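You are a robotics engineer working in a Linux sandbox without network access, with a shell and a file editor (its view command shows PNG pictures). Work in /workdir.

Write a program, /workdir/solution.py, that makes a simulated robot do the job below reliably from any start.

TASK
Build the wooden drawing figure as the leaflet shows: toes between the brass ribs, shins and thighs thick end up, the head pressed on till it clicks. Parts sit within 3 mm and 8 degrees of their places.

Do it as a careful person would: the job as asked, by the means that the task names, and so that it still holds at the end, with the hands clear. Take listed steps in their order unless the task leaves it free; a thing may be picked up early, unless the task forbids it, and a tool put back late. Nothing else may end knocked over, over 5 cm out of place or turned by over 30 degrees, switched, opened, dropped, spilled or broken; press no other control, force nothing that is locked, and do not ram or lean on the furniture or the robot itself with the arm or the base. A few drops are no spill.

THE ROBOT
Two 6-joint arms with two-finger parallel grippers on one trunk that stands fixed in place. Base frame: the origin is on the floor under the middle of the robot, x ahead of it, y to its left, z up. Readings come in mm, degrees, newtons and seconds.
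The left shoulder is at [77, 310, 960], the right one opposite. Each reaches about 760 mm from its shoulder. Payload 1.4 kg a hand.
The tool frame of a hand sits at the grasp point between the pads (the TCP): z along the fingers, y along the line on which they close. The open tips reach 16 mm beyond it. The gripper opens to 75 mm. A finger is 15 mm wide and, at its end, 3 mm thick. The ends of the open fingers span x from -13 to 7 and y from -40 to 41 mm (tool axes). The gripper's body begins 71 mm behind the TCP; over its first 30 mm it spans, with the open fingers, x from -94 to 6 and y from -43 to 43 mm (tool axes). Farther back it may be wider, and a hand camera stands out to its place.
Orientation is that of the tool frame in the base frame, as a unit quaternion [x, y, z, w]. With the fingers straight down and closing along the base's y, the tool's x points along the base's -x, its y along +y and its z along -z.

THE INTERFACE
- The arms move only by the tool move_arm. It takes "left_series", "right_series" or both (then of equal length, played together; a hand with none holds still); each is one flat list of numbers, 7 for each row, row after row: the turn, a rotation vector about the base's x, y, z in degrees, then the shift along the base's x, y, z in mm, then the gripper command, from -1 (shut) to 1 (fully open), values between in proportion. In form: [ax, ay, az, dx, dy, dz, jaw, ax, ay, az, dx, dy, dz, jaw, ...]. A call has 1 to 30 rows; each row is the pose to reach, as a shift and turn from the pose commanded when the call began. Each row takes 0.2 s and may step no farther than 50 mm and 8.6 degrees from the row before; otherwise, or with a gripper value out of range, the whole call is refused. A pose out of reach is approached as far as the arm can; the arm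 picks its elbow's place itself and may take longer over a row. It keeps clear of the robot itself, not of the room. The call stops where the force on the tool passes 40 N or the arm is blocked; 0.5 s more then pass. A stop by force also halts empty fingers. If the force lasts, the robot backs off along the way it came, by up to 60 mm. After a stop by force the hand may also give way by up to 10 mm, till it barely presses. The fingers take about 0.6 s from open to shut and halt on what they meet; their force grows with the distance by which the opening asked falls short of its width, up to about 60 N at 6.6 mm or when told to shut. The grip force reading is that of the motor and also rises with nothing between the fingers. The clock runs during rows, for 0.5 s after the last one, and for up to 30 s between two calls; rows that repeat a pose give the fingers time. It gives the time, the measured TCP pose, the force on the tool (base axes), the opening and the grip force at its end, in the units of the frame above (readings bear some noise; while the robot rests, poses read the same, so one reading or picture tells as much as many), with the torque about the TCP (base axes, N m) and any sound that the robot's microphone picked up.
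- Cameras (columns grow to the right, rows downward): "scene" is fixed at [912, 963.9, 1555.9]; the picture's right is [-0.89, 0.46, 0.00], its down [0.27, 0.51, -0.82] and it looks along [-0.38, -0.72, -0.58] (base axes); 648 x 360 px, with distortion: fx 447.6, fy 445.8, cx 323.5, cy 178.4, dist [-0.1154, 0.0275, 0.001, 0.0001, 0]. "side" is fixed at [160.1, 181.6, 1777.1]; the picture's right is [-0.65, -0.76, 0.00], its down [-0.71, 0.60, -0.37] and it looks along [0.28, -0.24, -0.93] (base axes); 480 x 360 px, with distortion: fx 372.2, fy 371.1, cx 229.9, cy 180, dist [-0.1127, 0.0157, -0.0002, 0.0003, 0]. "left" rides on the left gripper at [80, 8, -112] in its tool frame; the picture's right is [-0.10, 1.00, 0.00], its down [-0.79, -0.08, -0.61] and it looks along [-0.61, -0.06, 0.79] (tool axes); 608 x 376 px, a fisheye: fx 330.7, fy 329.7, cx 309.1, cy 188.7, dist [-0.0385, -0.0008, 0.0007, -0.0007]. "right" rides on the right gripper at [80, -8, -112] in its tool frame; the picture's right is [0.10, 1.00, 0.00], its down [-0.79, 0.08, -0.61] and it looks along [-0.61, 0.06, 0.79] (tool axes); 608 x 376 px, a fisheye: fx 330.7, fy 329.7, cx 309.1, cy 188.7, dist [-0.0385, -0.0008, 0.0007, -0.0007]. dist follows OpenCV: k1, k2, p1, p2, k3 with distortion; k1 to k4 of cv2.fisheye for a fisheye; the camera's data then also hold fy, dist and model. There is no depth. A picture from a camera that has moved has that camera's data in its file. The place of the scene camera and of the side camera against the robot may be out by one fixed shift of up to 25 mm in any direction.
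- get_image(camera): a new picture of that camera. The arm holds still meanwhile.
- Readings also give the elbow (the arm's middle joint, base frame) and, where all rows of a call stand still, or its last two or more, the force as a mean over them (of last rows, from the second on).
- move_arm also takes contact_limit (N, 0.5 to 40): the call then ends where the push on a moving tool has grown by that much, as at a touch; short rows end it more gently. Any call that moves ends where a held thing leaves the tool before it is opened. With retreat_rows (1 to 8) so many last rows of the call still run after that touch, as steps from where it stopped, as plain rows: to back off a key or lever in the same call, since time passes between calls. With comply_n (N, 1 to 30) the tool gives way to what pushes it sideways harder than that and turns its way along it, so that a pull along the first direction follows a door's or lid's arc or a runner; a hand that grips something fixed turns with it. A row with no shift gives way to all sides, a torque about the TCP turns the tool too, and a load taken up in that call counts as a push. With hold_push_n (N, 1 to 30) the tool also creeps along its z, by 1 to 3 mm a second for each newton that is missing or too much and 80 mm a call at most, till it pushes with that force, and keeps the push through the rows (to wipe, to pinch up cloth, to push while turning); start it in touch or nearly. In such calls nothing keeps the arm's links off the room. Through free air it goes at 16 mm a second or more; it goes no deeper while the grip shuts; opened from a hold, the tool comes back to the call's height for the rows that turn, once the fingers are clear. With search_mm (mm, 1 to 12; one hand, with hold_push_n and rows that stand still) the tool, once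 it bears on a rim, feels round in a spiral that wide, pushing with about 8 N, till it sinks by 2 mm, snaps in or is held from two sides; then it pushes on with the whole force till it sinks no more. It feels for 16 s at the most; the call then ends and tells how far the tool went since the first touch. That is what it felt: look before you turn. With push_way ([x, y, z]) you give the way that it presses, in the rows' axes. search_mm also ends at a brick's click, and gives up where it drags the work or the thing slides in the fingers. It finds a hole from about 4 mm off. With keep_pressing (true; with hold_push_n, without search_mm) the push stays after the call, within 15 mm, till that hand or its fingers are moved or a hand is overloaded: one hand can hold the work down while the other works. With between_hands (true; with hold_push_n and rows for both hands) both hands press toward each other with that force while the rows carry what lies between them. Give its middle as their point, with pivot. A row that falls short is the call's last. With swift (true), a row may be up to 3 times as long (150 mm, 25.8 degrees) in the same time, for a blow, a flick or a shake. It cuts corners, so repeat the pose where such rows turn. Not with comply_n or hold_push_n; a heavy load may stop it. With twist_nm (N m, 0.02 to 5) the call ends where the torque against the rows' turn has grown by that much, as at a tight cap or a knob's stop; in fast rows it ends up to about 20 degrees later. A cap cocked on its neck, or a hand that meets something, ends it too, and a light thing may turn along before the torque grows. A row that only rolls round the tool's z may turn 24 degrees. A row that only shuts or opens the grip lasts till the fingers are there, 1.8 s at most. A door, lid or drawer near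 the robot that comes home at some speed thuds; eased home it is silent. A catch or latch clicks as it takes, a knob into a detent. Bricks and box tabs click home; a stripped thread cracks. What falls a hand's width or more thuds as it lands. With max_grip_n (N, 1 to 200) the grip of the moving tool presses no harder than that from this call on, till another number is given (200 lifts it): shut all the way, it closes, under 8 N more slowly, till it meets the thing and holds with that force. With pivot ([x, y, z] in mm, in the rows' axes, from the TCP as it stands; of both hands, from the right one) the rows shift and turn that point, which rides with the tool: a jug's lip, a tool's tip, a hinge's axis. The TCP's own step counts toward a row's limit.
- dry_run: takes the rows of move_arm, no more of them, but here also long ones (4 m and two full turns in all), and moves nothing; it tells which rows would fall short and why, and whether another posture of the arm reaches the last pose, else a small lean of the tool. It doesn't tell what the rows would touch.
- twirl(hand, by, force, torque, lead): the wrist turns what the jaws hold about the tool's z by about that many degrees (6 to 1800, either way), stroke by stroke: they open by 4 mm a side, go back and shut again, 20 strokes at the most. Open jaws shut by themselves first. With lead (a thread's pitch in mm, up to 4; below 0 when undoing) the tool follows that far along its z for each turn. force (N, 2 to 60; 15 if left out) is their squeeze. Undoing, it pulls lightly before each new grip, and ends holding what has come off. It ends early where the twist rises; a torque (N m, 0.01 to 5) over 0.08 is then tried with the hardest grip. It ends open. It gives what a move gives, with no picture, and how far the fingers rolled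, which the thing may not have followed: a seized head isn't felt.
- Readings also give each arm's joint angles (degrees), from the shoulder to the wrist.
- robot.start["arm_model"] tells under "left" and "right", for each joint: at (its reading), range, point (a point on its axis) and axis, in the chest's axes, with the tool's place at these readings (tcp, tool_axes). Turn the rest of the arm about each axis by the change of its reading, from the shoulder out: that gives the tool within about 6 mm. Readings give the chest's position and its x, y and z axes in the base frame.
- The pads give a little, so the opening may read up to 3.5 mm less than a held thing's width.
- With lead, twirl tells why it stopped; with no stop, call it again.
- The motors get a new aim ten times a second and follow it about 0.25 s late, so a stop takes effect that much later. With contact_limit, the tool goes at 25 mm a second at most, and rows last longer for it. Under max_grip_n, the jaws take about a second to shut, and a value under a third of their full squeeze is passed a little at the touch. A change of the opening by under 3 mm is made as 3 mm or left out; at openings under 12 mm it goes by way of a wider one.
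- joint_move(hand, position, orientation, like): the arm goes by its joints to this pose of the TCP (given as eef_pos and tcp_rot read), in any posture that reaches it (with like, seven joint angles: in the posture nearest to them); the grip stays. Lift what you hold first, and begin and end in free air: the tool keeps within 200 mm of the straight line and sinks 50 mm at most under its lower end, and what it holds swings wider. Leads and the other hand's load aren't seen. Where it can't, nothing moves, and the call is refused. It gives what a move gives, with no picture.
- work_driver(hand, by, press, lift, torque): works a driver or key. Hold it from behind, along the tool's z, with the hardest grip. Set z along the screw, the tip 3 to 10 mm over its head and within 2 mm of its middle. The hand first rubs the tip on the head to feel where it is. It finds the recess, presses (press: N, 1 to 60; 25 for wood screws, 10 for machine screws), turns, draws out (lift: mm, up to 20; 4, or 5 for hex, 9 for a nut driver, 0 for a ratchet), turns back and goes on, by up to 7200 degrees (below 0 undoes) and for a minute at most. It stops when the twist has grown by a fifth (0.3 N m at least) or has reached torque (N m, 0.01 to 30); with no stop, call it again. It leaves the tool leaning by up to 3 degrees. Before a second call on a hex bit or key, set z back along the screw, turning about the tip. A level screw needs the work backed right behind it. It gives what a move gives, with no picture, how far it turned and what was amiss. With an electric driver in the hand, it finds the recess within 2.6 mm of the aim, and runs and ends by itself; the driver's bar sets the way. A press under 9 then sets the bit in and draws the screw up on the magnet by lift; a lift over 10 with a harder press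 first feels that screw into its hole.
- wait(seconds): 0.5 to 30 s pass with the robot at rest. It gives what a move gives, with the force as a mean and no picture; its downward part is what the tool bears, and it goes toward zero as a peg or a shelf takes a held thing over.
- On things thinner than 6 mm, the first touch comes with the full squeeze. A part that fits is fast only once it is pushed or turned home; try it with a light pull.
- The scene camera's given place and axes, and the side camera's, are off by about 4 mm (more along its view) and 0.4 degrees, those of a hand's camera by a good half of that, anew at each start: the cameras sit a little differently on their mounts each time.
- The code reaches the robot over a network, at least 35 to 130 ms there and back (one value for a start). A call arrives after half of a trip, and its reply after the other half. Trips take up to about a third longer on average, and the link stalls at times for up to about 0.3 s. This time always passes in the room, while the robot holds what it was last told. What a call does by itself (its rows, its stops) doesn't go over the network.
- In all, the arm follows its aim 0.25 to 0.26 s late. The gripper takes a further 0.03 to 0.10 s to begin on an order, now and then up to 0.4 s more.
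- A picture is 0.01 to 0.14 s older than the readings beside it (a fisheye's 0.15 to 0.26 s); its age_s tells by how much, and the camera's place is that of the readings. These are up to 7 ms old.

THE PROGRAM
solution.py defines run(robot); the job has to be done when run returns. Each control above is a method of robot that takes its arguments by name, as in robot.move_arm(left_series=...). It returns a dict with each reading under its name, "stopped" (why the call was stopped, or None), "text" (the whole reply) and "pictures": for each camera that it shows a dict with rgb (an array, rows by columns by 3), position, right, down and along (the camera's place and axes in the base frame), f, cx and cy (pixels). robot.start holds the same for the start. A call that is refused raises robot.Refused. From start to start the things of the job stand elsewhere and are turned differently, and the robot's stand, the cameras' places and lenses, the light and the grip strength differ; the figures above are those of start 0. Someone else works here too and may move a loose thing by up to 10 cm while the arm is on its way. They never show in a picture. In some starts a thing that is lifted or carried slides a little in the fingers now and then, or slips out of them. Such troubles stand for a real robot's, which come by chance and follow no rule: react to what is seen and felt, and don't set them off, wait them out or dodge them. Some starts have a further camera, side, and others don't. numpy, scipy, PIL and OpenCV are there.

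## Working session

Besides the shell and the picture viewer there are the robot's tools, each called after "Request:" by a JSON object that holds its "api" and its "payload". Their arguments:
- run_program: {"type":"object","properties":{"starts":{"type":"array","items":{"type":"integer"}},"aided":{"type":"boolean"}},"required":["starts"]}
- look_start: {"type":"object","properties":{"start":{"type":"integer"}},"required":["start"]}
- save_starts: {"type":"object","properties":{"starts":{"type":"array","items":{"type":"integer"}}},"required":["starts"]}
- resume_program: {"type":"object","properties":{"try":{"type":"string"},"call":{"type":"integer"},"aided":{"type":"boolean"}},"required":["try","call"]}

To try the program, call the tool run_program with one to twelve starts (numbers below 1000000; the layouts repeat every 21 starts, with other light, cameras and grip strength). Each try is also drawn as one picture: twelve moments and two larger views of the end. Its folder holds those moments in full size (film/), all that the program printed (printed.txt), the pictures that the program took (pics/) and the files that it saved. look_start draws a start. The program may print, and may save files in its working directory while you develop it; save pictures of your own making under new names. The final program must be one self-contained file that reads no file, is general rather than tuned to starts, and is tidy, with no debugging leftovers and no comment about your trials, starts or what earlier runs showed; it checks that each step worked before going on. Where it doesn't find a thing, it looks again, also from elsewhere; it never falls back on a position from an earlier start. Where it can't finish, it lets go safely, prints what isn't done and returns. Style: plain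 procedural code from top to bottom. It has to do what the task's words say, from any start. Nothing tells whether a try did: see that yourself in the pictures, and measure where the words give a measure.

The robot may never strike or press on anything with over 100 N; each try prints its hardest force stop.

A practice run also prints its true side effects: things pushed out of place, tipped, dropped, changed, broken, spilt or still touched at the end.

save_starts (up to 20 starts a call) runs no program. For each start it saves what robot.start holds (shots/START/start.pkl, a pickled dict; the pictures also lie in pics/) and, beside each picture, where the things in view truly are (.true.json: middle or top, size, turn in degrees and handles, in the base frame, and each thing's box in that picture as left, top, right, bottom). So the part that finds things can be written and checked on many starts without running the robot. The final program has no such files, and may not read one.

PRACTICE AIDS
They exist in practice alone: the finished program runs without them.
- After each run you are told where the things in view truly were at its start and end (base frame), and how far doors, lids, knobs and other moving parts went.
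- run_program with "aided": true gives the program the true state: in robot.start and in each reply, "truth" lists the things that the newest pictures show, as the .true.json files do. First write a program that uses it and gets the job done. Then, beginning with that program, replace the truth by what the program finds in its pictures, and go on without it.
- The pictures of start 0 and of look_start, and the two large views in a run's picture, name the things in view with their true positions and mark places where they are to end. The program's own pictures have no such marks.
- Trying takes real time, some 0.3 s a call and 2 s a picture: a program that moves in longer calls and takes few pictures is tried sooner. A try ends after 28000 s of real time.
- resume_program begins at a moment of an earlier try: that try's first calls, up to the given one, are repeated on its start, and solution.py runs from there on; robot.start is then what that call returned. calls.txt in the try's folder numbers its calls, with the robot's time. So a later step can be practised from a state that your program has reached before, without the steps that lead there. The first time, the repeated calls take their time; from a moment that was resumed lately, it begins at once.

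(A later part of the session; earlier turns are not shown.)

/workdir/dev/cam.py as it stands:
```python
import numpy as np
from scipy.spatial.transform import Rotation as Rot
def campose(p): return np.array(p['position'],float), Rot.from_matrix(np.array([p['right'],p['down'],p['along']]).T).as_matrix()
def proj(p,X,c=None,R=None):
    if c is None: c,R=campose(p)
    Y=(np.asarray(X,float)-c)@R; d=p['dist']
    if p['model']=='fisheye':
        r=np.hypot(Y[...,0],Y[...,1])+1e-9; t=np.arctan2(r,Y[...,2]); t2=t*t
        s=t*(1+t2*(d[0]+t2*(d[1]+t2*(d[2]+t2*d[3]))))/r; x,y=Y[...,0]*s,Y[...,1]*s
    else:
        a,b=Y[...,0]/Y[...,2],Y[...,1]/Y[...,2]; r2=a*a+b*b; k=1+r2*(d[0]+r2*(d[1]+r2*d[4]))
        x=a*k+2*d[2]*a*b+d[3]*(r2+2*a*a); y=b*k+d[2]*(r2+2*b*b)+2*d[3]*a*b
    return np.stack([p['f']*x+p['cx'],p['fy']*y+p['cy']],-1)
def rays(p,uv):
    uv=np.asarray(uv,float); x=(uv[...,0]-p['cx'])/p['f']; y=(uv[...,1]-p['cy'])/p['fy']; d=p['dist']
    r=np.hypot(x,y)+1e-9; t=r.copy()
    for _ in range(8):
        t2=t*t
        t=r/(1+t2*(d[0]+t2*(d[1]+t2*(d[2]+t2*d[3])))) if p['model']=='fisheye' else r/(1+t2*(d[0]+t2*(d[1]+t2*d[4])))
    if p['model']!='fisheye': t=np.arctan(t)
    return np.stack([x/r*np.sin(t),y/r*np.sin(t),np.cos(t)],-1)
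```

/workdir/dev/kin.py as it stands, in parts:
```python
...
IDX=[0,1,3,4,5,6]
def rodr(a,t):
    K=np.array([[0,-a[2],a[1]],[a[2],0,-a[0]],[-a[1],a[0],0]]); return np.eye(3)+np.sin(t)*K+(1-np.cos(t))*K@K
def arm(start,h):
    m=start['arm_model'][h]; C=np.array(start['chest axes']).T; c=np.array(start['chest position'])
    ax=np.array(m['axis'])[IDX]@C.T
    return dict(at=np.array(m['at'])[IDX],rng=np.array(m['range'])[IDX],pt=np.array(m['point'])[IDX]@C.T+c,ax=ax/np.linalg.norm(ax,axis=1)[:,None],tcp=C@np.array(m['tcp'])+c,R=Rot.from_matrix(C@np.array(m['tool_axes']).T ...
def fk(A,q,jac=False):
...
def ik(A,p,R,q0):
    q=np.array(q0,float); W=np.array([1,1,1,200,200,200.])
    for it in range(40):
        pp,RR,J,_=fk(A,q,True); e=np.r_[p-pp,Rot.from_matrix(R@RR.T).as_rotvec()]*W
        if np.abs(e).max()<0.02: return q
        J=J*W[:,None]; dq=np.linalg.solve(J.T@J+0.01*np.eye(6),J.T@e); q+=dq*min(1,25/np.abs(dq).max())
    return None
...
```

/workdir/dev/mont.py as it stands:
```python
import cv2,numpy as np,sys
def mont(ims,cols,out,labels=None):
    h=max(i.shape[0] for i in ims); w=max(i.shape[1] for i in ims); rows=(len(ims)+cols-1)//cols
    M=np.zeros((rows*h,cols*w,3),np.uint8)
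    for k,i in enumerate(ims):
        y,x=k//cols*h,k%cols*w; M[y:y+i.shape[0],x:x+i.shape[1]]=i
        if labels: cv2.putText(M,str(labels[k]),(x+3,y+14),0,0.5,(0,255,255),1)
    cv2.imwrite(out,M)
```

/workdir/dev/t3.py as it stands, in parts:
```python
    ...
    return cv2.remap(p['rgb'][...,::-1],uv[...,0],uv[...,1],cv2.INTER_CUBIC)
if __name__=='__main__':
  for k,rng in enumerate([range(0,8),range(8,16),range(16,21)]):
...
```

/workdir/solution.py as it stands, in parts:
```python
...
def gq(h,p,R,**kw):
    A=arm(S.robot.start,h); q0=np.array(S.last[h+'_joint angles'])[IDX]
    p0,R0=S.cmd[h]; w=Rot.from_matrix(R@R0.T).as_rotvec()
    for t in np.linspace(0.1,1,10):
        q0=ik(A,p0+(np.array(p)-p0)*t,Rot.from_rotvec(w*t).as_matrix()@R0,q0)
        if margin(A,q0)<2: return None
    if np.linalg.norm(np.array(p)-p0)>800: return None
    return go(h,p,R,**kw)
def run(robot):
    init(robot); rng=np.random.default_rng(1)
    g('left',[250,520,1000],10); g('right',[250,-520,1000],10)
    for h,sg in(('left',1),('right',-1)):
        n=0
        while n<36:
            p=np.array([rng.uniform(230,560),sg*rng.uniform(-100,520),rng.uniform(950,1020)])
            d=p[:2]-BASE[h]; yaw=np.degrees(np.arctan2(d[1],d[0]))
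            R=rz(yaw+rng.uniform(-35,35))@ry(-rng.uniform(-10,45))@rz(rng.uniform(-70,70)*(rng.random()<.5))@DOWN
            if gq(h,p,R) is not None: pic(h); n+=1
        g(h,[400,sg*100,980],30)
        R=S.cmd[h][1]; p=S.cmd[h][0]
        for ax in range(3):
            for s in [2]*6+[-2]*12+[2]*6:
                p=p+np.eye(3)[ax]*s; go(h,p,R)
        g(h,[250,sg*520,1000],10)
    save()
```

```bash
cd /workdir; cat > dev/t4.py <<'E'
import pickle,sys; sys.path.insert(0,'dev')
from cam import *; from kin import *
import matplotlib
E
python3 -c "import matplotlib" ; python3 -c "import torch"; python3 -c "import numba"; which gcc cc g++; pip list 2>/dev/null | head -30
cat > dev/t4.py <<'E'
import pickle,sys; sys.path.insert(0,'dev')
from cam import *; from kin import *
np.set_printoptions(precision=2,suppress=True,linewidth=200)
L=pickle.load(open('runs/006_start0/log.pkl','rb')); st=L[0][1]
for h in('left',):
    A=arm(st,h); qp=A['at']; n=0
    for e in L:
        if e[0]=='go' and e[1]==h:
            r=e[4]; q=np.array(r[h+'_joint angles'])[IDX]; qc=ik(A,e[2],e[3],q); qm=ik(A,np.array(r[h+'_eef_pos']),Rot.from_quat(r[h+'_tcp_rot']).as_matrix(),q)
            n+=1
            if n>22 and n<100: print(n,np.round(qc),'dq',qc-qp,'err',qm-qc,np.array(r[h+'_eef_pos'])-e[2])
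            qp=qc
E
python3 dev/t4.py
```

```text
23 [-10.  -1. 109.  41.  88. -70.] dq [ 29.81  24.43 -30.87  17.92  11.31 -55.99] err [-0.47 -0.54  0.75 -0.52 -0.74  0.33] [-1.78  0.56 -0.82]
24 [ 18.  -1. 110.  51.  83. -19.] dq [28.34  0.51  1.31 10.26 -4.87 50.72] err [-0.32 -0.58 -0.08 -0.35  0.49 -0.48] [2.99 2.71 3.57]
25 [-24.  31.  60.  83.  90.  42.] dq [-42.56  31.09 -49.55  32.33   7.51  61.83] err [ 0.27 -1.23  1.82 -1.32 -0.53 -0.55] [-0.3  -3.49  0.43]
26 [-47.  -8. 110.  60.  96.  32.] dq [-22.62 -38.32  49.54 -23.67   5.42 -10.06] err [ 0.37  0.53 -0.09  0.36 -0.2   0.55] [ 1.48 -2.38 -2.1 ]
27 [-16. -35. 133.  46.  67. -28.] dq [ 30.83 -27.45  23.2  -14.13 -28.65 -60.06] err [-0.15 -0.09 -0.18  0.56  0.31  0.32] [-1.74  0.79  0.16]
28 [ -0.  -0. 109.  79.  92. -60.] dq [ 15.57  34.87 -24.28  33.3   24.78 -32.12] err [-0.37 -0.68  0.57 -0.33 -0.54  0.17] [-1.72 -0.27 -0.34]
29 [ 24.   3.  96.  53. 110.  32.] dq [ 24.76   3.6  -13.08 -25.88  17.75  91.86] err [-0.26 -0.67  1.22 -0.13 -0.5  -0.51] [-4.2   2.46 -3.11]
30 [ 41.   0. 111.  44.  97.  30.] dq [ 16.14  -2.8   14.89  -8.8  -12.41  -2.08] err [-0.23  0.04 -0.33  0.36  0.42  0.37] [1.67 1.64 1.26]
31 [  2.  22.  84.  83.  90. -59.] dq [-38.03  21.23 -26.06  38.58  -7.03 -89.51] err [ 0.03 -1.09  1.35 -0.85 -0.58 -0.05] [-2.42 -1.73 -0.34]
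32 [-41.  13.  85.  84.  90. -23.] dq [-43.22  -8.25   0.41   1.64   0.21  36.05] err [ 0.28  0.52  0.89 -1.05 -0.07 -0.1 ] [ 2.11 -0.17 -6.44]
33 [ 24.  39.  60.  61. 104. -20.] dq [ 64.33  25.31 -24.8  -23.11  13.75   3.74] err [-0.15 -0.27 -0.4   0.25 -0.33  0.19] [0.43 0.07 3.66]
34 [  1.   4. 101.  53.  85.  53.] dq [-22.74 -34.48  41.24  -7.99 -18.96  72.7 ] err [ 0.27  0.68 -0.37  0.29  0.73 -0.45] [ 0.39  0.61 -2.93]
35 [48. 12. 88. 75. 92. 19.] dq [ 46.94   7.64 -12.89  21.96   6.41 -33.58] err [-0.29 -0.77  0.71 -0.57 -0.68  0.26] [-0.98  0.09  0.85]
36 [ 20. -10. 112.  58.  89.  -1.] dq [-27.36 -21.63  23.39 -17.08  -2.09 -20.88] err [ 0.66  0.33 -0.18  0.59  0.77  0.65] [-1.95 -0.68 -0.86]
37 [-30.  18.  82.  80.  90. -14.] dq [-50.83  27.89 -29.65  21.91   0.6  -12.38] err [-0.   -1.16  1.29 -0.89 -0.72  0.02] [-0.59 -2.76  0.34]
38 [30.  9. 97. 44. 90.  0.] dq [ 60.86  -9.34  15.23 -36.29  -0.08  13.85] err [-0.32 -0.89  0.87  0.49 -0.48 -0.07] [-4.7  3.7  0. ]
39 [30.  9. 97. 44. 90. -0.] dq [-0.16  0.37 -0.43  0.06 -0.08 -0.14] err [-0.23 -0.68  0.57  0.45 -0.51  0.02] [-3.8  2.3  0.5]
40 [30. 10. 97. 44. 90. -0.] dq [-0.17  0.38 -0.44  0.07 -0.08 -0.14] err [-0.03 -0.59  0.62  0.34 -0.31  0.17] [-4.   1.4 -0.2]
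41 [30. 10. 96. 44. 90. -0.] dq [-0.16  0.38 -0.45  0.07 -0.08 -0.14] err [-0.09 -0.69  0.81  0.28 -0.16  0.33] [-4.2  2.3 -0.6]
42 [30. 10. 96. 44. 90. -1.] dq [-0.16  0.38 -0.45  0.07 -0.08 -0.14] err [ 0.07 -0.75  0.75  0.28 -0.09  0.33] [-4.4  1.4  0.2]
43 [30. 11. 95. 44. 90. -1.] dq [-0.16  0.38 -0.45  0.07 -0.08 -0.14] err [ 0.15 -0.79  1.04  0.14 -0.11  0.3 ] [-5.3  1.2 -1. ]
44 [29. 11. 95. 44. 90. -1.] dq [-0.16  0.38 -0.46  0.08 -0.08 -0.14] err [ 0.31 -0.74  1.    0.12 -0.03  0.44] [-5.6  0.2 -1.1]
45 [30. 11. 95. 44. 90. -1.] dq [ 0.16 -0.38  0.46 -0.08  0.08  0.14] err [ 0.14 -0.37  0.51  0.24 -0.11  0.29] [-3.6  0.3 -0.9]
46 [30. 10. 96. 44. 90. -1.] dq [ 0.16 -0.38  0.45 -0.07  0.08  0.14] err [ 0.09 -0.08  0.19  0.18 -0.11  0.24] [-1.9 -0.2 -0.8]
47 [30. 10. 96. 44. 90. -0.] dq [ 0.16 -0.38  0.45 -0.07  0.08  0.14] err [ 0.05  0.2  -0.15  0.2  -0.3  -0.01] [-0.7 -1.  -0.7]
48 [30. 10. 97. 44. 90. -0.] dq [ 0.16 -0.38  0.45 -0.07  0.08  0.14] err [-0.1   0.59 -0.59  0.25 -0.37 -0.14] [ 1.3 -1.1 -0.8]
49 [30.  9. 97. 44. 90. -0.] dq [ 0.16 -0.38  0.45 -0.06  0.08  0.14] err [-0.17  0.86 -0.38  0.25 -0.41 -0.18] [ 0.8 -0.3 -3.8]
50 [30.  9. 97. 44. 90.  0.] dq [ 0.16 -0.38  0.44 -0.06  0.08  0.14] err [-0.3   0.85 -0.47  0.36 -0.47 -0.29] [ 1.2  0.4 -3.3]
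51 [31.  8. 98. 44. 90.  0.] dq [ 0.17 -0.37  0.43 -0.06  0.08  0.14] err [-0.26  0.97 -0.65  0.52 -0.51 -0.35] [ 1.1  0.  -3.3]
52 [31.  8. 98. 44. 90.  0.] dq [ 0.17 -0.37  0.43 -0.05  0.09  0.15] err [-0.32  0.85 -0.39  0.38 -0.55 -0.4 ] [ 0.8  0.6 -3.8]
53 [31.  8. 99. 44. 90.  0.] dq [ 0.17 -0.37  0.43 -0.05  0.09  0.15] err [-0.21  0.81 -0.41  0.44 -0.52 -0.41] [ 0.3  0.1 -3.5]
54 [31.  7. 99. 44. 90.  1.] dq [ 0.17 -0.37  0.42 -0.05  0.09  0.15] err [-0.31  0.83 -0.23  0.35 -0.6  -0.48] [ 0.2  0.7 -4.5]
55 [ 31.   7. 100.  44.  90.   1.] dq [ 0.17 -0.37  0.42 -0.05  0.09  0.15] err [-0.25  0.74 -0.19  0.4  -0.58 -0.43] [-0.3  0.6 -4.2]
56 [ 31.   7. 100.  43.  91.   1.] dq [ 0.18 -0.37  0.42 -0.04  0.09  0.15] err [-0.27  0.58  0.11  0.26 -0.59 -0.45] [-0.9  1.1 -4.7]
57 [ 31.   7. 100.  44.  90.   1.] dq [-0.18  0.37 -0.42  0.04 -0.09 -0.15] err [-0.12  0.25  0.53  0.17 -0.51 -0.32] [-2.7  1.1 -4.9]
58 [31.  7. 99. 44. 90.  1.] dq [-0.17  0.37 -0.42  0.05 -0.09 -0.15] err [ 0.05 -0.07  0.88  0.2  -0.29 -0.06] [-4.5  1.4 -4.9]
59 [31.  8. 99. 44. 90.  0.] dq [-0.17  0.37 -0.42  0.05 -0.09 -0.15] err [ 0.12 -0.4   1.05  0.23 -0.19  0.1 ] [-5.5  1.6 -3.9]
60 [31.  8. 98. 44. 90.  0.] dq [-0.17  0.37 -0.42  0.05 -0.09 -0.15] err [ 0.18 -0.8   0.96  0.08 -0.24  0.1 ] [-5.   0.7 -0.6]
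61 [31.  8. 98. 44. 90.  0.] dq [-0.17  0.38 -0.44  0.06 -0.08 -0.15] err [ 0.29 -0.72  0.8   0.16 -0.16  0.3 ] [-5.  -0.1 -0.2]
62 [30.  9. 97. 44. 90.  0.] dq [-0.17  0.38 -0.43  0.06 -0.08 -0.14] err [ 0.39 -0.62  0.68  0.17 -0.11  0.39] [-4.9 -0.9 -0.2]
63 [30.  9. 98. 44. 90. -0.] dq [-0.29 -0.22  0.26 -0.04 -0.14 -0.25] err [ 0.35 -0.48  0.57  0.07  0.01  0.33] [-3.8 -0.8 -0.3]
64 [30.  8. 98. 44. 90. -0.] dq [-0.28 -0.22  0.25 -0.03 -0.14 -0.25] err [ 0.4  -0.21  0.22  0.21  0.15  0.37] [-2.9 -1.3 -0.2]
65 [30.  8. 98. 44. 90. -1.] dq [-0.29 -0.22  0.25 -0.03 -0.14 -0.25] err [ 0.37 -0.12  0.12  0.12  0.33  0.52] [-1.9 -1.2 -0.1]
66 [29.  8. 98. 44. 89. -1.] dq [-0.29 -0.21  0.24 -0.03 -0.14 -0.25] err [ 0.36  0.25 -0.32  0.33  0.4   0.49] [-0.7 -1.5 -0.2]
67 [29.  8. 99. 44. 89. -1.] dq [-0.29 -0.21  0.24 -0.03 -0.14 -0.25] err [ 0.31  0.39 -0.44  0.2   0.41  0.44] [ 0.4 -1.7 -0.2]
68 [29.  7. 99. 44. 89. -1.] dq [-0.29 -0.21  0.24 -0.03 -0.14 -0.25] err [ 0.25  0.55 -0.51  0.22  0.32  0.29] [ 0.8 -1.6 -0.9]
69 [29.  8. 99. 44. 89. -1.] dq [ 0.29  0.21 -0.24  0.03  0.14  0.25] err [ 0.11  0.38 -0.28  0.19  0.36  0.13] [ 0.6 -0.1 -1.1]
70 [29.  8. 98. 44. 89. -1.] dq [ 0.29  0.21 -0.24  0.03  0.14  0.25] err [ 0.02  0.15  0.    0.14  0.29 -0.05] [-0.1  0.9 -1.2]
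71 [30.  8. 98. 44. 90. -1.] dq [ 0.29  0.21 -0.24  0.03  0.14  0.25] err [-0.09 -0.12  0.34  0.04  0.09 -0.25] [-0.9  1.7 -1.2]
72 [30.  8. 98. 44. 90. -0.] dq [ 0.29  0.21 -0.25  0.03  0.14  0.25] err [-0.19 -0.33  0.57  0.01  0.04 -0.34] [-1.4  2.7 -1.2]
73 [30.  9. 98. 44. 90. -0.] dq [ 0.29  0.22 -0.25  0.03  0.14  0.25] err [-0.17 -0.45  0.66  0.12 -0.09 -0.29] [-2.4  2.7 -1.1]
74 [30.  9. 97. 44. 90.  0.] dq [ 0.28  0.22 -0.25  0.03  0.14  0.25] err [-0.29 -0.54  0.68 -0.05 -0.2  -0.38] [-1.6  2.9 -0.4]
75 [31.  9. 97. 44. 90.  0.] dq [ 0.28  0.22 -0.26  0.03  0.14  0.24] err [-0.36 -0.62  0.79 -0.11 -0.34 -0.4 ] [-1.8  3.1 -0.4]
76 [31.  9. 97. 44. 90.  0.] dq [ 0.28  0.22 -0.26  0.04  0.14  0.24] err [-0.31 -0.6   0.67  0.06 -0.45 -0.33] [-2.3  2.6 -0.1]
77 [31.  9. 97. 44. 90.  1.] dq [ 0.28  0.23 -0.26  0.04  0.14  0.24] err [-0.27 -0.7   0.86 -0.05 -0.57 -0.37] [-2.9  2.3 -0.4]
78 [32. 10. 96. 44. 91.  1.] dq [ 0.28  0.23 -0.28  0.05  0.14  0.24] err [-0.34 -0.8   0.92 -0.15 -0.58 -0.46] [-2.5  2.7  0.1]
79 [32. 10. 96. 44. 91.  1.] dq [ 0.28  0.23 -0.26  0.04  0.14  0.24] err [-0.3  -0.66  0.78 -0.15 -0.56 -0.43] [-2.1  2.2  0. ]
80 [32. 10. 96. 44. 91.  1.] dq [ 0.27  0.23 -0.27  0.05  0.14  0.24] err [-0.29 -0.54  0.81 -0.14 -0.47 -0.41] [-2.1  2.4 -1. ]
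81 [32. 10. 96. 44. 91.  1.] dq [-0.28 -0.23  0.27 -0.04 -0.14 -0.24] err [-0.08 -0.32  0.53 -0.08 -0.37 -0.24] [-1.9  0.8 -0.9]
82 [32. 10. 96. 44. 91.  1.] dq [-0.28 -0.23  0.27 -0.04 -0.14 -0.24] err [ 0.05 -0.08  0.19  0.02 -0.27 -0.01] [-1.4 -0.5 -0.6]
83 [31.  9. 97. 44. 90.  1.] dq [-0.28 -0.23  0.27 -0.04 -0.14 -0.24] err [ 0.15  0.12 -0.06  0.07 -0.2   0.18] [-0.9 -1.5 -0.5]
84 [31.  9. 97. 44. 90.  0.] dq [-0.28 -0.23  0.27 -0.04 -0.14 -0.24] err [ 0.18  0.37 -0.33  0.11 -0.08  0.17] [ 0.1 -1.9 -0.7]
85 [31.  9. 97. 44. 90.  0.] dq [-0.28 -0.22  0.26 -0.04 -0.14 -0.24] err [ 0.34  0.46 -0.32 -0.07  0.17  0.39] [ 0.4 -2.8 -1.1]
86 [30.  9. 97. 44. 90.  0.] dq [-0.28 -0.23  0.26 -0.04 -0.14 -0.25] err [ 0.27  0.63 -0.06 -0.11  0.13  0.24] [-0.1 -1.9 -3.6]
87 [30.  9. 97. 44. 90.  0.] dq [-0.   -0.01 -0.44  0.45 -0.   -0.  ] err [ 0.27  0.72  0.26 -0.41  0.1   0.25] [-0.2 -1.9 -5.6]
88 [30.  9. 97. 45. 90.  0.] dq [-0.   -0.01 -0.44  0.45 -0.   -0.  ] err [ 0.25  0.72  0.69 -0.84  0.1   0.24] [-0.2 -1.8 -7.5]
89 [30.  9. 96. 45. 90.  0.] dq [-0.   -0.01 -0.44  0.45 -0.   -0.  ] err [ 0.25  0.74  0.95 -0.75  0.12  0.26] [-1.4 -1.  -9.3]
90 [30.  9. 96. 46. 90.  0.] dq [-0.   -0.01 -0.45  0.45 -0.   -0.  ] err [ 0.19  0.72  1.09 -0.7   0.17  0.21] [ -1.7  -0.1 -10. ]
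91 [30.  9. 95. 46. 90.  0.] dq [-0.   -0.   -0.45  0.45 -0.    0.  ] err [ 0.24  0.68  1.18 -1.    0.28  0.32] [-1.  -0.7 -9.9]
92 [30.  9. 95. 47. 90.  0.] dq [ 0.    0.   -0.45  0.45 -0.    0.  ] err [ 0.14  0.7   0.86 -0.83  0.12  0.14] [-0.2 -0.7 -8.4]
93 [30.  9. 95. 46. 90.  0.] dq [ 0.   -0.    0.45 -0.45  0.    0.  ] err [ 0.14  0.7   0.38 -0.35  0.12  0.14] [-0.2 -0.7 -6.3]
94 [30.  9. 96. 46. 90.  0.] dq [-0.    0.    0.45 -0.45 -0.   -0.  ] err [ 0.14  0.7  -0.04  0.08  0.12  0.14] [-0.2 -0.7 -4.4]
95 [30.  9. 96. 45. 90.  0.] dq [ 0.    0.01  0.45 -0.45  0.    0.  ] err [ 0.14  0.69 -0.45  0.48  0.12  0.14] [-0.2 -0.7 -2.6]
96 [30.  9. 97. 45. 90.  0.] dq [-0.    0.01  0.44 -0.45 -0.   -0.  ] err [ 0.17  0.66 -0.59  0.66  0.14  0.17] [-0.4 -0.8 -1.8]
97 [30.  9. 97. 44. 90.  0.] dq [-0.    0.01  0.44 -0.45  0.   -0.  ] err [ 0.21  0.78 -0.7   0.78  0.26  0.29] [-0.4 -0.8 -2.1]
98 [30.  9. 97. 44. 90.  0.] dq [-0.    0.02  0.43 -0.45 -0.    0.  ] err [ 0.18  0.75 -0.72  0.82  0.25  0.27] [-0.4 -0.6 -1.9]
99 [30.  9. 98. 43. 90.  0.] dq [-0.    0.02  0.43 -0.45 -0.   -0.  ] err [ 0.19  0.56 -0.4   0.7   0.25  0.28] [-1.2 -0.2 -2.3]Traceback (most recent call last):
  File "<string>", line 1, in <module>
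    import matplotlib
ModuleNotFoundError: No module named 'matplotlib'
Traceback (most recent call last):
  File "<string>", line 1, in <module>
    import torch
ModuleNotFoundError: No module named 'torch'
Traceback (most recent call last):
  File "<string>", line 1, in <module>
    import numba
ModuleNotFoundError: No module named 'numba'
which: no gcc in (/usr/local/sbin:/usr/local/bin:/usr/sbin:/usr/bin:/sbin:/bin)
which: no cc in (/usr/local/sbin:/usr/local/bin:/usr/sbin:/usr/bin:/sbin:/bin)
which: no g++ in (/usr/local/sbin:/usr/local/bin:/usr/sbin:/usr/bin:/sbin:/bin)
```

```bash
cd /workdir; python3 - <<'E'
import sys; sys.path.insert(0,'dev')
from mont import *; import pickle
ims=[];lab=[]
for s in (0,5,9):
    L=pickle.load(open(f'runs/006_start{s}/log.pkl','rb'))
    P=[(e[1],e[2]['pictures'][e[1]]['rgb'][...,::-1]) for e in L if e[0]=='pic']
    for k in (3,12,40,50): ims.append(P[k][1]); lab.append(f'{s} {k}')
    if s==0:
        for h in('left','right'):
            X=np.array([p for c,p in P if c==h]).astype(float); cv2.imwrite(f'pics/med_{h}.png',np.percentile(X,85,axis=0))
mont(ims,3,'pics/a.png',lab)
E
```

```text
[ WARN:0@0.588] global loadsave.cpp:1063 imwrite_ Unsupported depth image for selected encoder is fallbacked to CV_8U.
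```

View /workdir/pics/a.png

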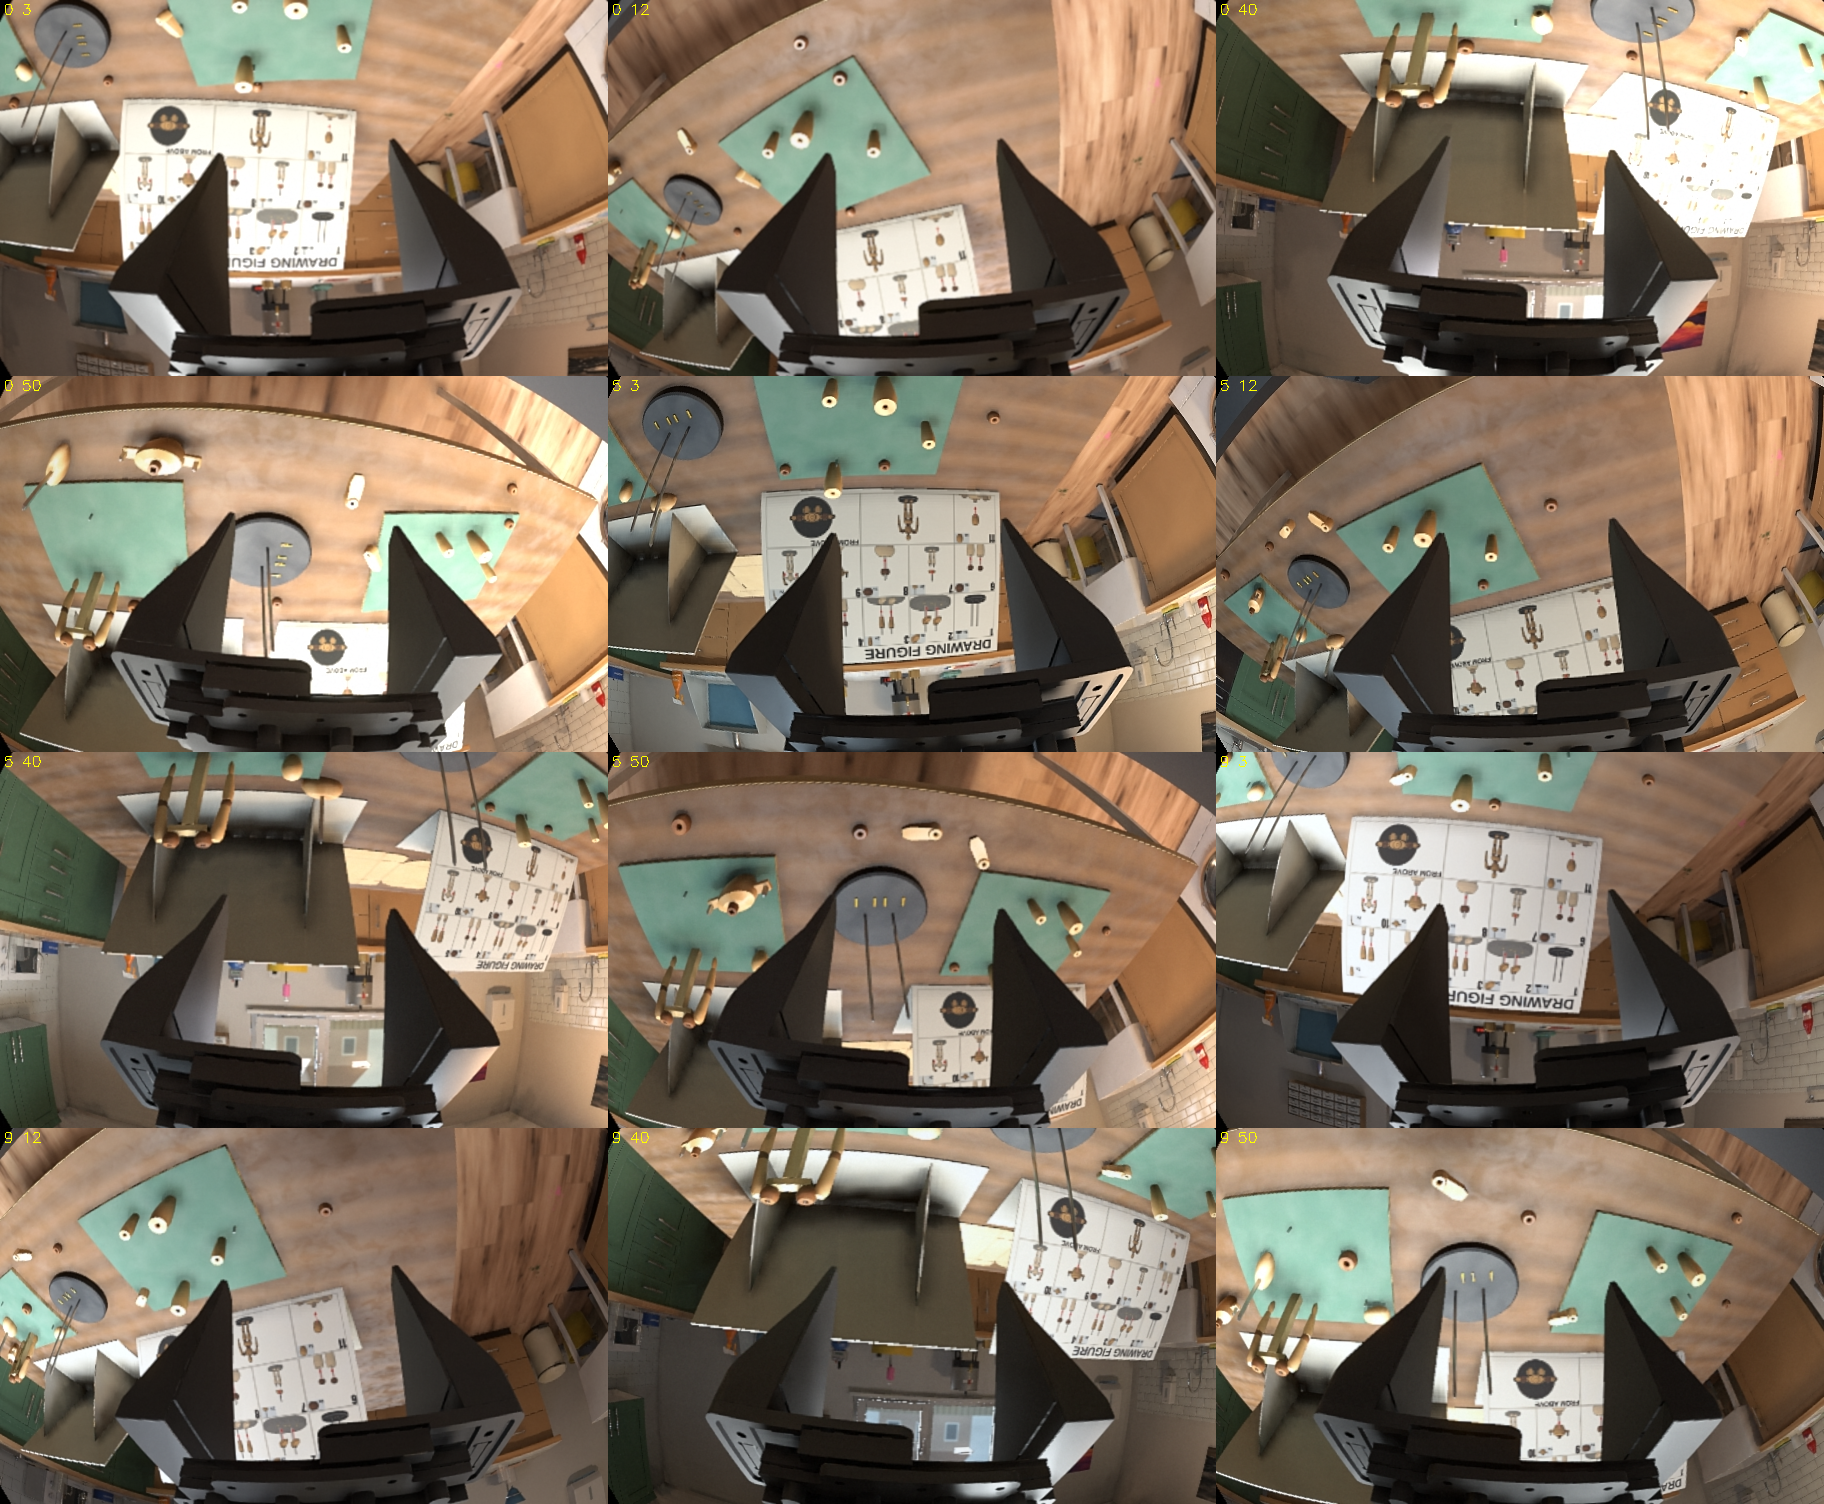

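```bash
cd /workdir; cat > dev/ba.py <<'E'
import pickle,sys,time; sys.path.insert(0,'dev')
from cam import *; from kin import *
import cv2, scipy.sparse as sp
np.set_printoptions(precision=2,suppress=True,linewidth=200)
def gmask(h):
    m=np.full((376,608),255,np.uint8)
    a=np.array([[222,135],[240,150],[245,315],[300,290],[380,285],[378,130],[405,125],[535,280],[490,376],[160,376],[95,290]])
    if h=='right': a[:,0]=618-a[:,0]
    cv2.fillPoly(m,[a],0); return m
def load(path):
    L=pickle.load(open(path,'rb')); V=[]
    for e in L:
        if e[0]=='pic' and e[1] in('left','right'):
            h=e[1]; p=e[2]['pictures'][h]; r=e[3]
            V.append(dict(h=h,p=p,r=r,q=np.array(r[h+'_joint angles'])[IDX]))
    return L[0][1],V
def feats(V):
    sift=cv2.SIFT_create(contrastThreshold=0.015)
    for v in V:
        g=cv2.cvtColor(v['p']['rgb'],cv2.COLOR_RGB2GRAY)
        k,d=sift.detectAndCompute(g,gmask(v['h'])); d=np.sqrt(d/d.sum(1,keepdims=True))
        v['uv']=np.array([a.pt for a in k])-0.25; v['d']=d; v['b']=rays(v['p'],v['uv']); v['c'],v['R']=campose(v['p'])
def match(a,b):
    S=a['d']@b['d'].T; j=S.argmax(1); i=np.arange(len(j)); s1=S[i,j]; ok=S.argmax(0)[j]==i; S[i,j]=0; s2=S.max(1)
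    ok&=np.sqrt(2-2*s1+1e-6)<0.8*np.sqrt(2-2*s2); i,j=i[ok],j[ok]
    u=a['b'][i]@a['R'].T; w=b['b'][j]@b['R'].T; t=b['c']-a['c']; n=np.cross(t,u); n/=np.linalg.norm(n,axis=1)[:,None]
    ok=np.abs((n*w).sum(1))<0.15; i,j=i[ok],j[ok]
    if len(i)<15: return i[:0],j[:0]
    E,m=cv2.findEssentialMat(a['b'][i,:2]/a['b'][i,2:],b['b'][j,:2]/b['b'][j,2:],np.eye(3),cv2.RANSAC,0.99,0.004)
    if m is None or m.sum()<15: return i[:0],j[:0]
    m=m.ravel()>0; return i[m],j[m]
def tracks(V):
    off=np.cumsum([0]+[len(v['uv']) for v in V]); I=[];J=[]
    for a in range(len(V)):
        for b in range(a):
            if V[a]['R'][:,2]@V[b]['R'][:,2]>0.7 and np.linalg.norm(V[a]['c']-V[b]['c'])<450:
                i,j=match(V[a],V[b]); I+=list(i+off[a]); J+=list(j+off[b])
    n,lab=sp.csgraph.connected_components(sp.coo_matrix((np.ones(len(I)),(I,J)),shape=(off[-1],)*2),directed=False)
    view=np.repeat(np.arange(len(V)),np.diff(off)); cnt=np.bincount(lab); uq=np.bincount(np.unique(lab*1000+view)//1000)
    ok=(cnt>=3)[lab]&(uq==cnt)[lab]; _,pt=np.unique(lab[ok],return_inverse=True)
    return view[ok],pt,np.vstack([v['b'] for v in V])[ok]
def skew(v):
    K=np.zeros(v.shape+(3,)); K[...,0,1]=-v[...,2];K[...,0,2]=v[...,1];K[...,1,0]=v[...,2];K[...,1,2]=-v[...,0];K[...,2,0]=-v[...,1];K[...,2,1]=v[...,0]; return K
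def triang(C,R,view,pt,b):
    u=np.einsum('nij,nj->ni',R[view],b); P=np.eye(3)-u[:,:,None]*u[:,None,:]; n=pt.max()+1
    A=np.zeros((n,3,3)); y=np.zeros((n,3)); np.add.at(A,pt,P); np.add.at(y,pt,np.einsum('nij,nj->ni',P,C[view]))
    c=np.zeros((n,3)); np.add.at(c,pt,C[view]+u*1500); c/=np.bincount(pt)[:,None]
    return np.linalg.solve(A+1e-4*np.eye(3),(y+1e-4*c)[...,None])[...,0]
def ba(posefn,x,prior,view,pt,b,its=25,X=None,sched=None):
    """posefn(x)->C,R,J (nv,6,np)"""
    C,R,Jp=posefn(x); nv=len(C)
    if X is None: X=triang(C,R,view,pt,b)
    n=len(X)
    for it in range(its):
        sc=max(0.7,20*0.6**it) if sched is None else sched
        C,R,Jp=posefn(x)
        u=np.einsum('nij,nj->ni',R[view],b); D=X[pt]-C[view]; dist=np.linalg.norm(D,axis=1); d=D/dist[:,None]
        r=(d-u)*330; e=np.linalg.norm(r,axis=1); w=np.sqrt(1/(1+(e/sc)**2))/0.4
        JX=(np.eye(3)-d[:,:,None]*d[:,None,:])/dist[:,None,None]*330*w[:,None,None]
        Jc=np.concatenate([-JX,skew(u)*330*w[:,None,None]],2); r=r*w[:,None]
        H=np.zeros((n,3,3)); g=np.zeros((n,3)); np.add.at(H,pt,JX.transpose(0,2,1)@JX); np.add.at(g,pt,np.einsum('nij,ni->nj',JX,r))
        dm=np.zeros(n); np.maximum.at(dm,pt,dist); Hi=np.linalg.inv(H+np.eye(3)*(3/dm**2)[:,None,None]*10)
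        U=np.zeros((nv,6,6)); gc=np.zeros((nv,6)); np.add.at(U,view,Jc.transpose(0,2,1)@Jc); np.add.at(gc,view,np.einsum('nij,ni->nj',Jc,r))
        W=Jc.transpose(0,2,1)@JX
        def blk(B): return sp.coo_matrix((B.ravel(),((view[:,None,None]*6+np.arange(6)[:,None]+np.zeros(3,int)).ravel(),(pt[:,None,None]*3+np.arange(3)+np.zeros((6,1),int)).ravel())),shape=(nv*6,n*3)).tocsr()
        Ws=blk(W); Y=blk(W@Hi[pt]); Sm=sp.block_diag(list(U)).toarray()-(Y@Ws.T).toarray(); rhs=gc.ravel()-Y@g.ravel()
        Jf=Jp.reshape(nv*6,-1); N=Jf.T@Sm@Jf+np.diag(1/prior**2); dx=-np.linalg.solve(N,Jf.T@rhs+x/prior**2); x=x+dx
        X=X-np.einsum('nij,nj->ni',Hi,g+(Ws.T@(Jf@dx)).reshape(n,3))
    return x,X,e,np.sqrt(np.diag(np.linalg.inv(N)))
if __name__=='__main__':
  for s in (0,5,9):
    t=time.time(); st,V=load(f'runs/006_start{s}/log.pkl'); feats(V); view,pt,b=tracks(V)
    print(s,len(view),pt.max(),np.bincount(view),time.time()-t)
    pickle.dump((view,pt,b),open(f'dev/tr{s}.pkl','wb'))
    C0=np.array([v['c'] for v in V]); R0=np.array([v['R'] for v in V]); nv=len(V)
    def free(x):
        x=x.reshape(nv,6); return C0+x[:,:3],Rot.from_rotvec(x[:,3:]).as_matrix()@R0,np.eye(nv*6).reshape(nv,6,-1)
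    x,X,e,sd=ba(free,np.zeros(nv*6),np.tile([10,10,10,.06,.06,.06],nv),view,pt,b)
    print('med',np.median(e),(e<1.5).mean(),time.time()-t); x=x.reshape(nv,6)*[1,1,1,57.3,57.3,57.3]
    print(x[:36].mean(0),x[:36].std(0),x[36:].mean(0),x[36:].std(0))
    pickle.dump((x,X),open(f'dev/free{s}.pkl','wb'))
E
python3 dev/ba.py
```

```text
0 19640 3341 [188 345 304 508 354 273 312 378 424 266 493 308 377 370 162 536 271 343 305 415 414 279 371 247 122 421 175 524 320 141 226 368 416 331 394 304  95  43 115 125 272  24 164 265 281 145 158 316 159
 204 206 279 128 333  27 106 130 164 317 331 207 115 373 386 105 248 362 367 383 358 286  78] 11.144311904907227
med 0.2922879223038788 0.9073319755600815 13.039626836776733
[-0.1   0.47 -2.41  2.53  0.17 -0.27] [3.5  1.99 2.68 0.63 1.35 0.75] [ 0.02 -0.47  2.44  0.04 -0.31 -0.34] [2.04 2.51 1.51 0.34 0.38 0.39]
5 21010 3460 [226 288 246 429 299 270 276 327 379 193 494 221 334 319  90 435 241 254 279 325 342 274 377 260 139 378 121 495 293 138 180 275 332 239 368 191 208 100 138 232 465  34 240 366 310 182 236 503 157
 246 233 438 155 500  56 174 342 227 451 477 285  98 488 486 147 378 445 456 462 456 359 153] 9.61001181602478
med 0.28447257053816133 0.9076154212279867 11.550261974334717
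[-0.45  0.07 -2.53  3.02  2.73 -3.72] [7.85 4.8  2.68 1.82 1.66 1.  ] [ 0.44 -0.07  2.54  0.41 -2.63  0.6 ] [4.95 3.6  2.91 1.32 0.66 0.23]
9 20668 3283 [192 315 305 538 389 300 325 424 460 271 481 285 351 318 136 454 276 327 330 378 398 361 421 220 114 484 166 498 321 150 271 365 350 301 451 363 178  65 112 201 353  11 230 331 258 137 180 435 150
 187 199 332 117 386  39 106 195 192 320 404 203  93 414 440 101 252 378 420 401 362 297 100] 8.78007173538208
med 0.2902058580208311 0.9061834720340624 10.733358144760132
[-0.25 -0.41 -0.04 -0.49 -1.19 -0.95] [2.24 3.53 4.29 1.58 0.71 0.28] [0.22 0.41 0.06 0.31 0.3  0.3 ] [1.83 2.71 3.41 0.84 0.27 0.29]
```

```bash
cd /workdir; cat > dev/ba2.py <<'E'
from ba import *
def prep(st,V,path):
    L=pickle.load(open(path,'rb')); AA={h:arm(st,h) for h in('left','right')}
    prev={h:AA[h]['at'] for h in AA}; k=0; cur=dict(prev)
    for e in L:
        if e[0]=='go': prev[e[1]]=cur[e[1]]; cur[e[1]]=np.array(e[4][e[1]+'_joint angles'])[IDX]
        if e[0]=='pic': V[k]['dir']=np.sign(cur[e[1]]-prev[e[1]]); k+=1
    for v in V:
        A=AA[v['h']]; h=v['h']; p,R,J,P=fk(A,v['q'],True); v['tp']=np.array(v['r'][h+'_eef_pos']); v['tR']=Rot.from_quat(v['r'][h+'_tcp_rot']).as_matrix()
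        Z=J[3:].T*180/np.pi; v['Z']=Z; v['P']=P
        com=[(P[1]+P[2])/2,(P[2]+P[3])/2,(P[3]+P[4])/2,P[4],p+R@[-44,0,-100]]; ms=[1.2,1.0,.45,.4,.9]
        v['tau']=np.array([sum(m*9.81e-3*np.cross(c-P[j],[0,0,-1])@Z[j] for k,(c,m) in enumerate(zip(com,ms)) if k+1>=j) for j in range(6)])
    return AA
def cols(v,terms):
    Z,P,c=v['Z'],v['P'],v['c']; T=np.hstack([np.cross(Z,c-P),Z]).T*np.pi/180; out=[];pr=[]
    for t in terms:
        if t=='off': out.append(T); pr+=[3]*6
        if t=='cam': out.append(np.block([[v['tR'],np.zeros((3,3))],[np.zeros((3,3)),v['tR']*np.pi/180]])); pr+=[2,2,2,.3,.3,.3]
        if t=='grav': out.append((T*v['tau'])[:,1:]); pr+=[.3,.3,1,1,1]
        if t=='gsign': out.append((T*np.tanh(v['tau']/0.05))[:,1:]); pr+=[1]*5
        if t=='dir': out.append(T*v['dir']); pr+=[.5]*6
        if t=='gain': out.append(T*(v['q']-[0,20,90,60,90,0])/57.3); pr+=[1]*6
        if t=='sin': out.append(np.hstack([T*np.sin(np.radians(v['q'])),T*np.cos(np.radians(v['q']))])); pr+=[1]*12
        if t=='base': out.append(np.vstack([np.hstack([np.eye(3),-skew(c-P[0])[:,:2]*np.pi/180]),np.hstack([np.zeros((3,3)),np.eye(3)[:,:2]*np.pi/180])])); pr+=[2,2,2,.3,.3]
        if t=='len': out.append(np.vstack([np.array([(P[k+1]-P[k])/np.linalg.norm(P[k+1]-P[k]) for k in (1,2)]).T,np.zeros((3,2))])); pr+=[2,2]
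    return np.hstack(out),pr
def fit(V,terms,view,pt,b,rand=None):
    nv=len(V); B=[cols(v,terms) for v in V]; m=B[0][0].shape[1]; J=np.zeros((nv,6,2*m+(6*nv if rand else 0))); prior=list(B[0][1])*2
    for i,v in enumerate(V):
        k=int(v['h']=='right'); J[i,:,k*m:k*m+m]=B[i][0]
        if rand: J[i,:,2*m+6*i:2*m+6*i+6]=cols(v,['off'])[0]; prior+=[rand]*6
    C0=np.array([v['c'] for v in V]); R0=np.array([v['R'] for v in V])
    def f(x):
        C=[];R=[]
        for i,v in enumerate(V):
            k=int(v['h']=='right'); T=cols(v,['off'])[0]; dq=np.zeros(6); rest=np.zeros(6); o=k*m
            for t,n in sizes:
                d=J[i][:,o:o+n]@x[o:o+n]; o+=n
                if t in('cam','base','len'): rest+=d
                else: dq+=np.linalg.solve(T,d)
            if rand: dq+=x[2*m+6*i:2*m+6*i+6]
            c=v['c']+rest[:3]; Q=Rot.from_rotvec(rest[3:]).as_matrix()@v['R']
            for j in range(5,-1,-1):
                G=rodr(v['Z'][j],np.radians(dq[j])); c=v['P'][j]+G@(c-v['P'][j]); Q=G@Q
            C.append(c);R.append(Q)
        return np.array(C),np.array(R),J
    sizes=[(t,cols(V[0],[t])[0].shape[1]) for t in terms]
    x,X,e,sd=ba(f,np.zeros(J.shape[2]),np.array(prior,float),view,pt,b,its=14)
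    return x,X,e,sd,m,sizes,f(x)
if __name__=='__main__':
  for s in (0,5,9):
    path=f'runs/006_start{s}/log.pkl'; st,V=load(path)
    for v in V: v['c'],v['R']=campose(v['p'])
    prep(st,V,path); view,pt,b=pickle.load(open(f'dev/tr{s}.pkl','rb'))
    for terms in (['off','cam'],['off','cam','base'],['off','cam','grav'],['off','cam','grav','gsign'],['off','cam','grav','dir'],['off','cam','grav','gain'],['off','cam','grav','gsign','dir','sin','base','len']):
        x,X,e,sd,m,sizes,_=fit(V,terms,view,pt,b); print(s,terms,'med %.3f in %.3f'%(np.median(e),(e<1.5).mean()))
        if len(terms)>5 or terms[-1]=='grav':
            o=0
            for t,n in sizes: print('    ',t,x[o:o+n],x[m+o:m+o+n]); o+=n
E
cd dev; ln -sfn ../runs runs; ln -sfn . dev; python3 ba2.py
```

```text
0 ['off', 'cam'] med 1.254 in 0.564
0 ['off', 'cam', 'base'] med 1.392 in 0.532
0 ['off', 'cam', 'grav'] med 1.172 in 0.583
     off [ 0.46  0.97  0.88 -2.43  2.81 -2.11] [ 0.28  1.02  6.47 -4.45  0.56  0.69]
     cam [ 3.81 -0.5   5.02 -0.1  -0.27 -1.01] [ 6.17 -2.34 -5.45 -0.25 -0.47  0.34]
     grav [0.02 0.19 0.54 2.37 0.3 ] [ 0.01 -0.53  0.98  2.6   0.09]
0 ['off', 'cam', 'grav', 'gsign'] med 1.143 in 0.591
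0 ['off', 'cam', 'grav', 'dir'] med 0.727 in 0.763
0 ['off', 'cam', 'grav', 'gain'] med 1.075 in 0.616
0 ['off', 'cam', 'grav', 'gsign', 'dir', 'sin', 'base', 'len'] med 0.639 in 0.809
     off [-1.19 -0.65  4.21 -0.27  0.81 -2.88] [ 2.04 -3.63  6.11 -1.84 -0.67  1.06]
     cam [-0.43 -1.6  -1.38  0.02 -0.01 -1.6 ] [  2.31  -1.62 -10.13  -0.31  -0.18   0.41]
     grav [ 0.45 -0.77  0.61 -2.92  0.12] [  0.55  -0.74  -0.6  -10.66   0.29]
     gsign [-0.07  0.47  0.55 -0.06  2.34] [-0.4   0.68  0.04  0.26  5.85]
     dir [-0.26 -0.04  0.03 -0.05 -0.13 -0.29] [-0.24 -0.07 -0.08 -0.13 -0.1  -0.11]
     sin [ 0.1  -3.51  0.19 -1.16  2.02  0.1   0.05 -0.83 -0.24 -0.07  2.52 -0.1 ] [ 0.07 -5.28 -1.28  0.16  1.38 -0.36 -0.27  1.14  1.01  1.96  4.61 -0.21]
     base [-8.15 -0.29  1.08 -0.58  0.14] [ 7.84  0.81 -1.03 -0.53  0.52]
     len [-2.67  0.71] [4.73 1.04]
5 ['off', 'cam'] med 1.028 in 0.645
5 ['off', 'cam', 'base'] med 1.029 in 0.645
5 ['off', 'cam', 'grav'] med 0.961 in 0.659
     off [-1.77 -0.35  2.07  0.92  2.53 -4.71] [ 2.4  -0.27 -2.25 -4.53 -0.02  1.03]
     cam [ 3.03  1.4   5.56 -0.28 -0.26  0.98] [ 2.59  0.8  -0.36  0.   -0.08  0.07]
     grav [ 0.05 -0.07  0.87  2.   -0.65] [ 0.03  0.63 -0.46  1.52 -0.28]
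5 ['off', 'cam', 'grav', 'gsign'] med 0.955 in 0.661
5 ['off', 'cam', 'grav', 'dir'] med 0.573 in 0.814
5 ['off', 'cam', 'grav', 'gain'] med 0.928 in 0.677
5 ['off', 'cam', 'grav', 'gsign', 'dir', 'sin', 'base', 'len'] med 0.555 in 0.824
     off [-1.81 -2.    3.26  0.13  3.11 -4.49] [ 2.31 -2.3  -1.25 -2.21 -1.23  1.48]
     cam [ 2.92  2.85  2.05 -0.11 -0.34  1.29] [ 2.44 -0.41 -2.03  0.   -0.18 -0.13]
     grav [ 0.11 -0.27  0.98  2.47 -0.18] [ 0.41  0.16 -1.69 -0.32 -0.19]
     gsign [-0.22  0.36  0.03 -0.07 -3.69] [-0.26 -0.14  0.52  0.04 -3.72]
     dir [-0.2  -0.03 -0.02 -0.05 -0.12 -0.09] [-0.18 -0.07 -0.08 -0.08 -0.11 -0.04]
     sin [ 0.03 -0.29 -1.3   1.6  -0.54  0.04  0.23  1.63  0.1   0.64 -0.44 -0.08] [-0.12 -4.74  0.44 -0.82  1.2  -0.08 -0.   -0.04  1.53  1.68  0.39 -0.24]
     base [ 1.39  0.69  0.33 -1.06  1.46] [-1.67 -0.27 -0.35 -0.92  1.44]
     len [2.83 4.96] [9.84 4.87]
9 ['off', 'cam'] med 0.868 in 0.689
9 ['off', 'cam', 'base'] med 0.867 in 0.701
9 ['off', 'cam', 'grav'] med 0.824 in 0.709
     off [-0.38 -0.36  1.89 -4.77 -1.67 -1.1 ] [-0.6   0.33 -1.29 -3.17  0.11 -0.78]
     cam [ 0.93 -0.37  1.52 -0.2  -0.32  0.25] [-0.11  0.3  -3.86  0.1   0.09  0.19]
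     grav [ 0.05 -0.11  0.58  1.61 -0.09] [ 0.02  0.4  -0.42  0.82 -0.01]
9 ['off', 'cam', 'grav', 'gsign'] med 0.830 in 0.713
9 ['off', 'cam', 'grav', 'dir'] med 0.596 in 0.838
9 ['off', 'cam', 'grav', 'gain'] med 0.763 in 0.736
9 ['off', 'cam', 'grav', 'gsign', 'dir', 'sin', 'base', 'len'] med 0.564 in 0.845
     off [ 4.01 -0.19 -0.07 -5.17 -0.97  1.32] [-4.6   4.45 -8.89 -0.73 -1.36  0.55]
     cam [-6.48  4.61 -4.98 -0.12 -0.21  2.58] [-7.25 -2.39 -5.54 -0.04  0.09 -0.99]
     grav [-0.09  0.33  0.01 -2.33  0.16] [-0.46  1.3  -1.04 -7.04 -0.  ]
     gsign [-0.02 -0.01 -0.06  0.1   3.27] [ 0.49 -0.99  0.42  0.07 -0.08]
     dir [-0.1  -0.02 -0.03 -0.06 -0.1  -0.06] [-0.18 -0.17 -0.13 -0.03 -0.12 -0.09]
     sin [-0.06  0.84 -0.79  0.73 -0.68 -0.01 -0.01  0.84  0.47  0.57  0.83 -0.14] [-0.1   4.97  0.61 -0.12  1.66 -0.24 -0.17 -1.84 -0.91  0.08  3.24 -0.04]
     base [ 23.18 -11.1   -2.6   -0.35  -0.13] [-23.34  11.47   1.55  -0.39  -0.17]
     len [-10.98 -10.69] [-15.16 -11.24]
```

```bash
cd /workdir; python3 - <<'E'
s=open('solution.py').read()
s=s.replace("if gq(h,p,R) is not None","if gq(h,p,R,hold=5) is not None").replace("for ax in range(3):","for ax in range(0):").replace("while n<36","while n<44").replace("rng.uniform(-10,45)","rng.uniform(-15,45 if n<32 else 85)")
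open('solution.py','w').write(s)
E
```

```text
(no output)
```

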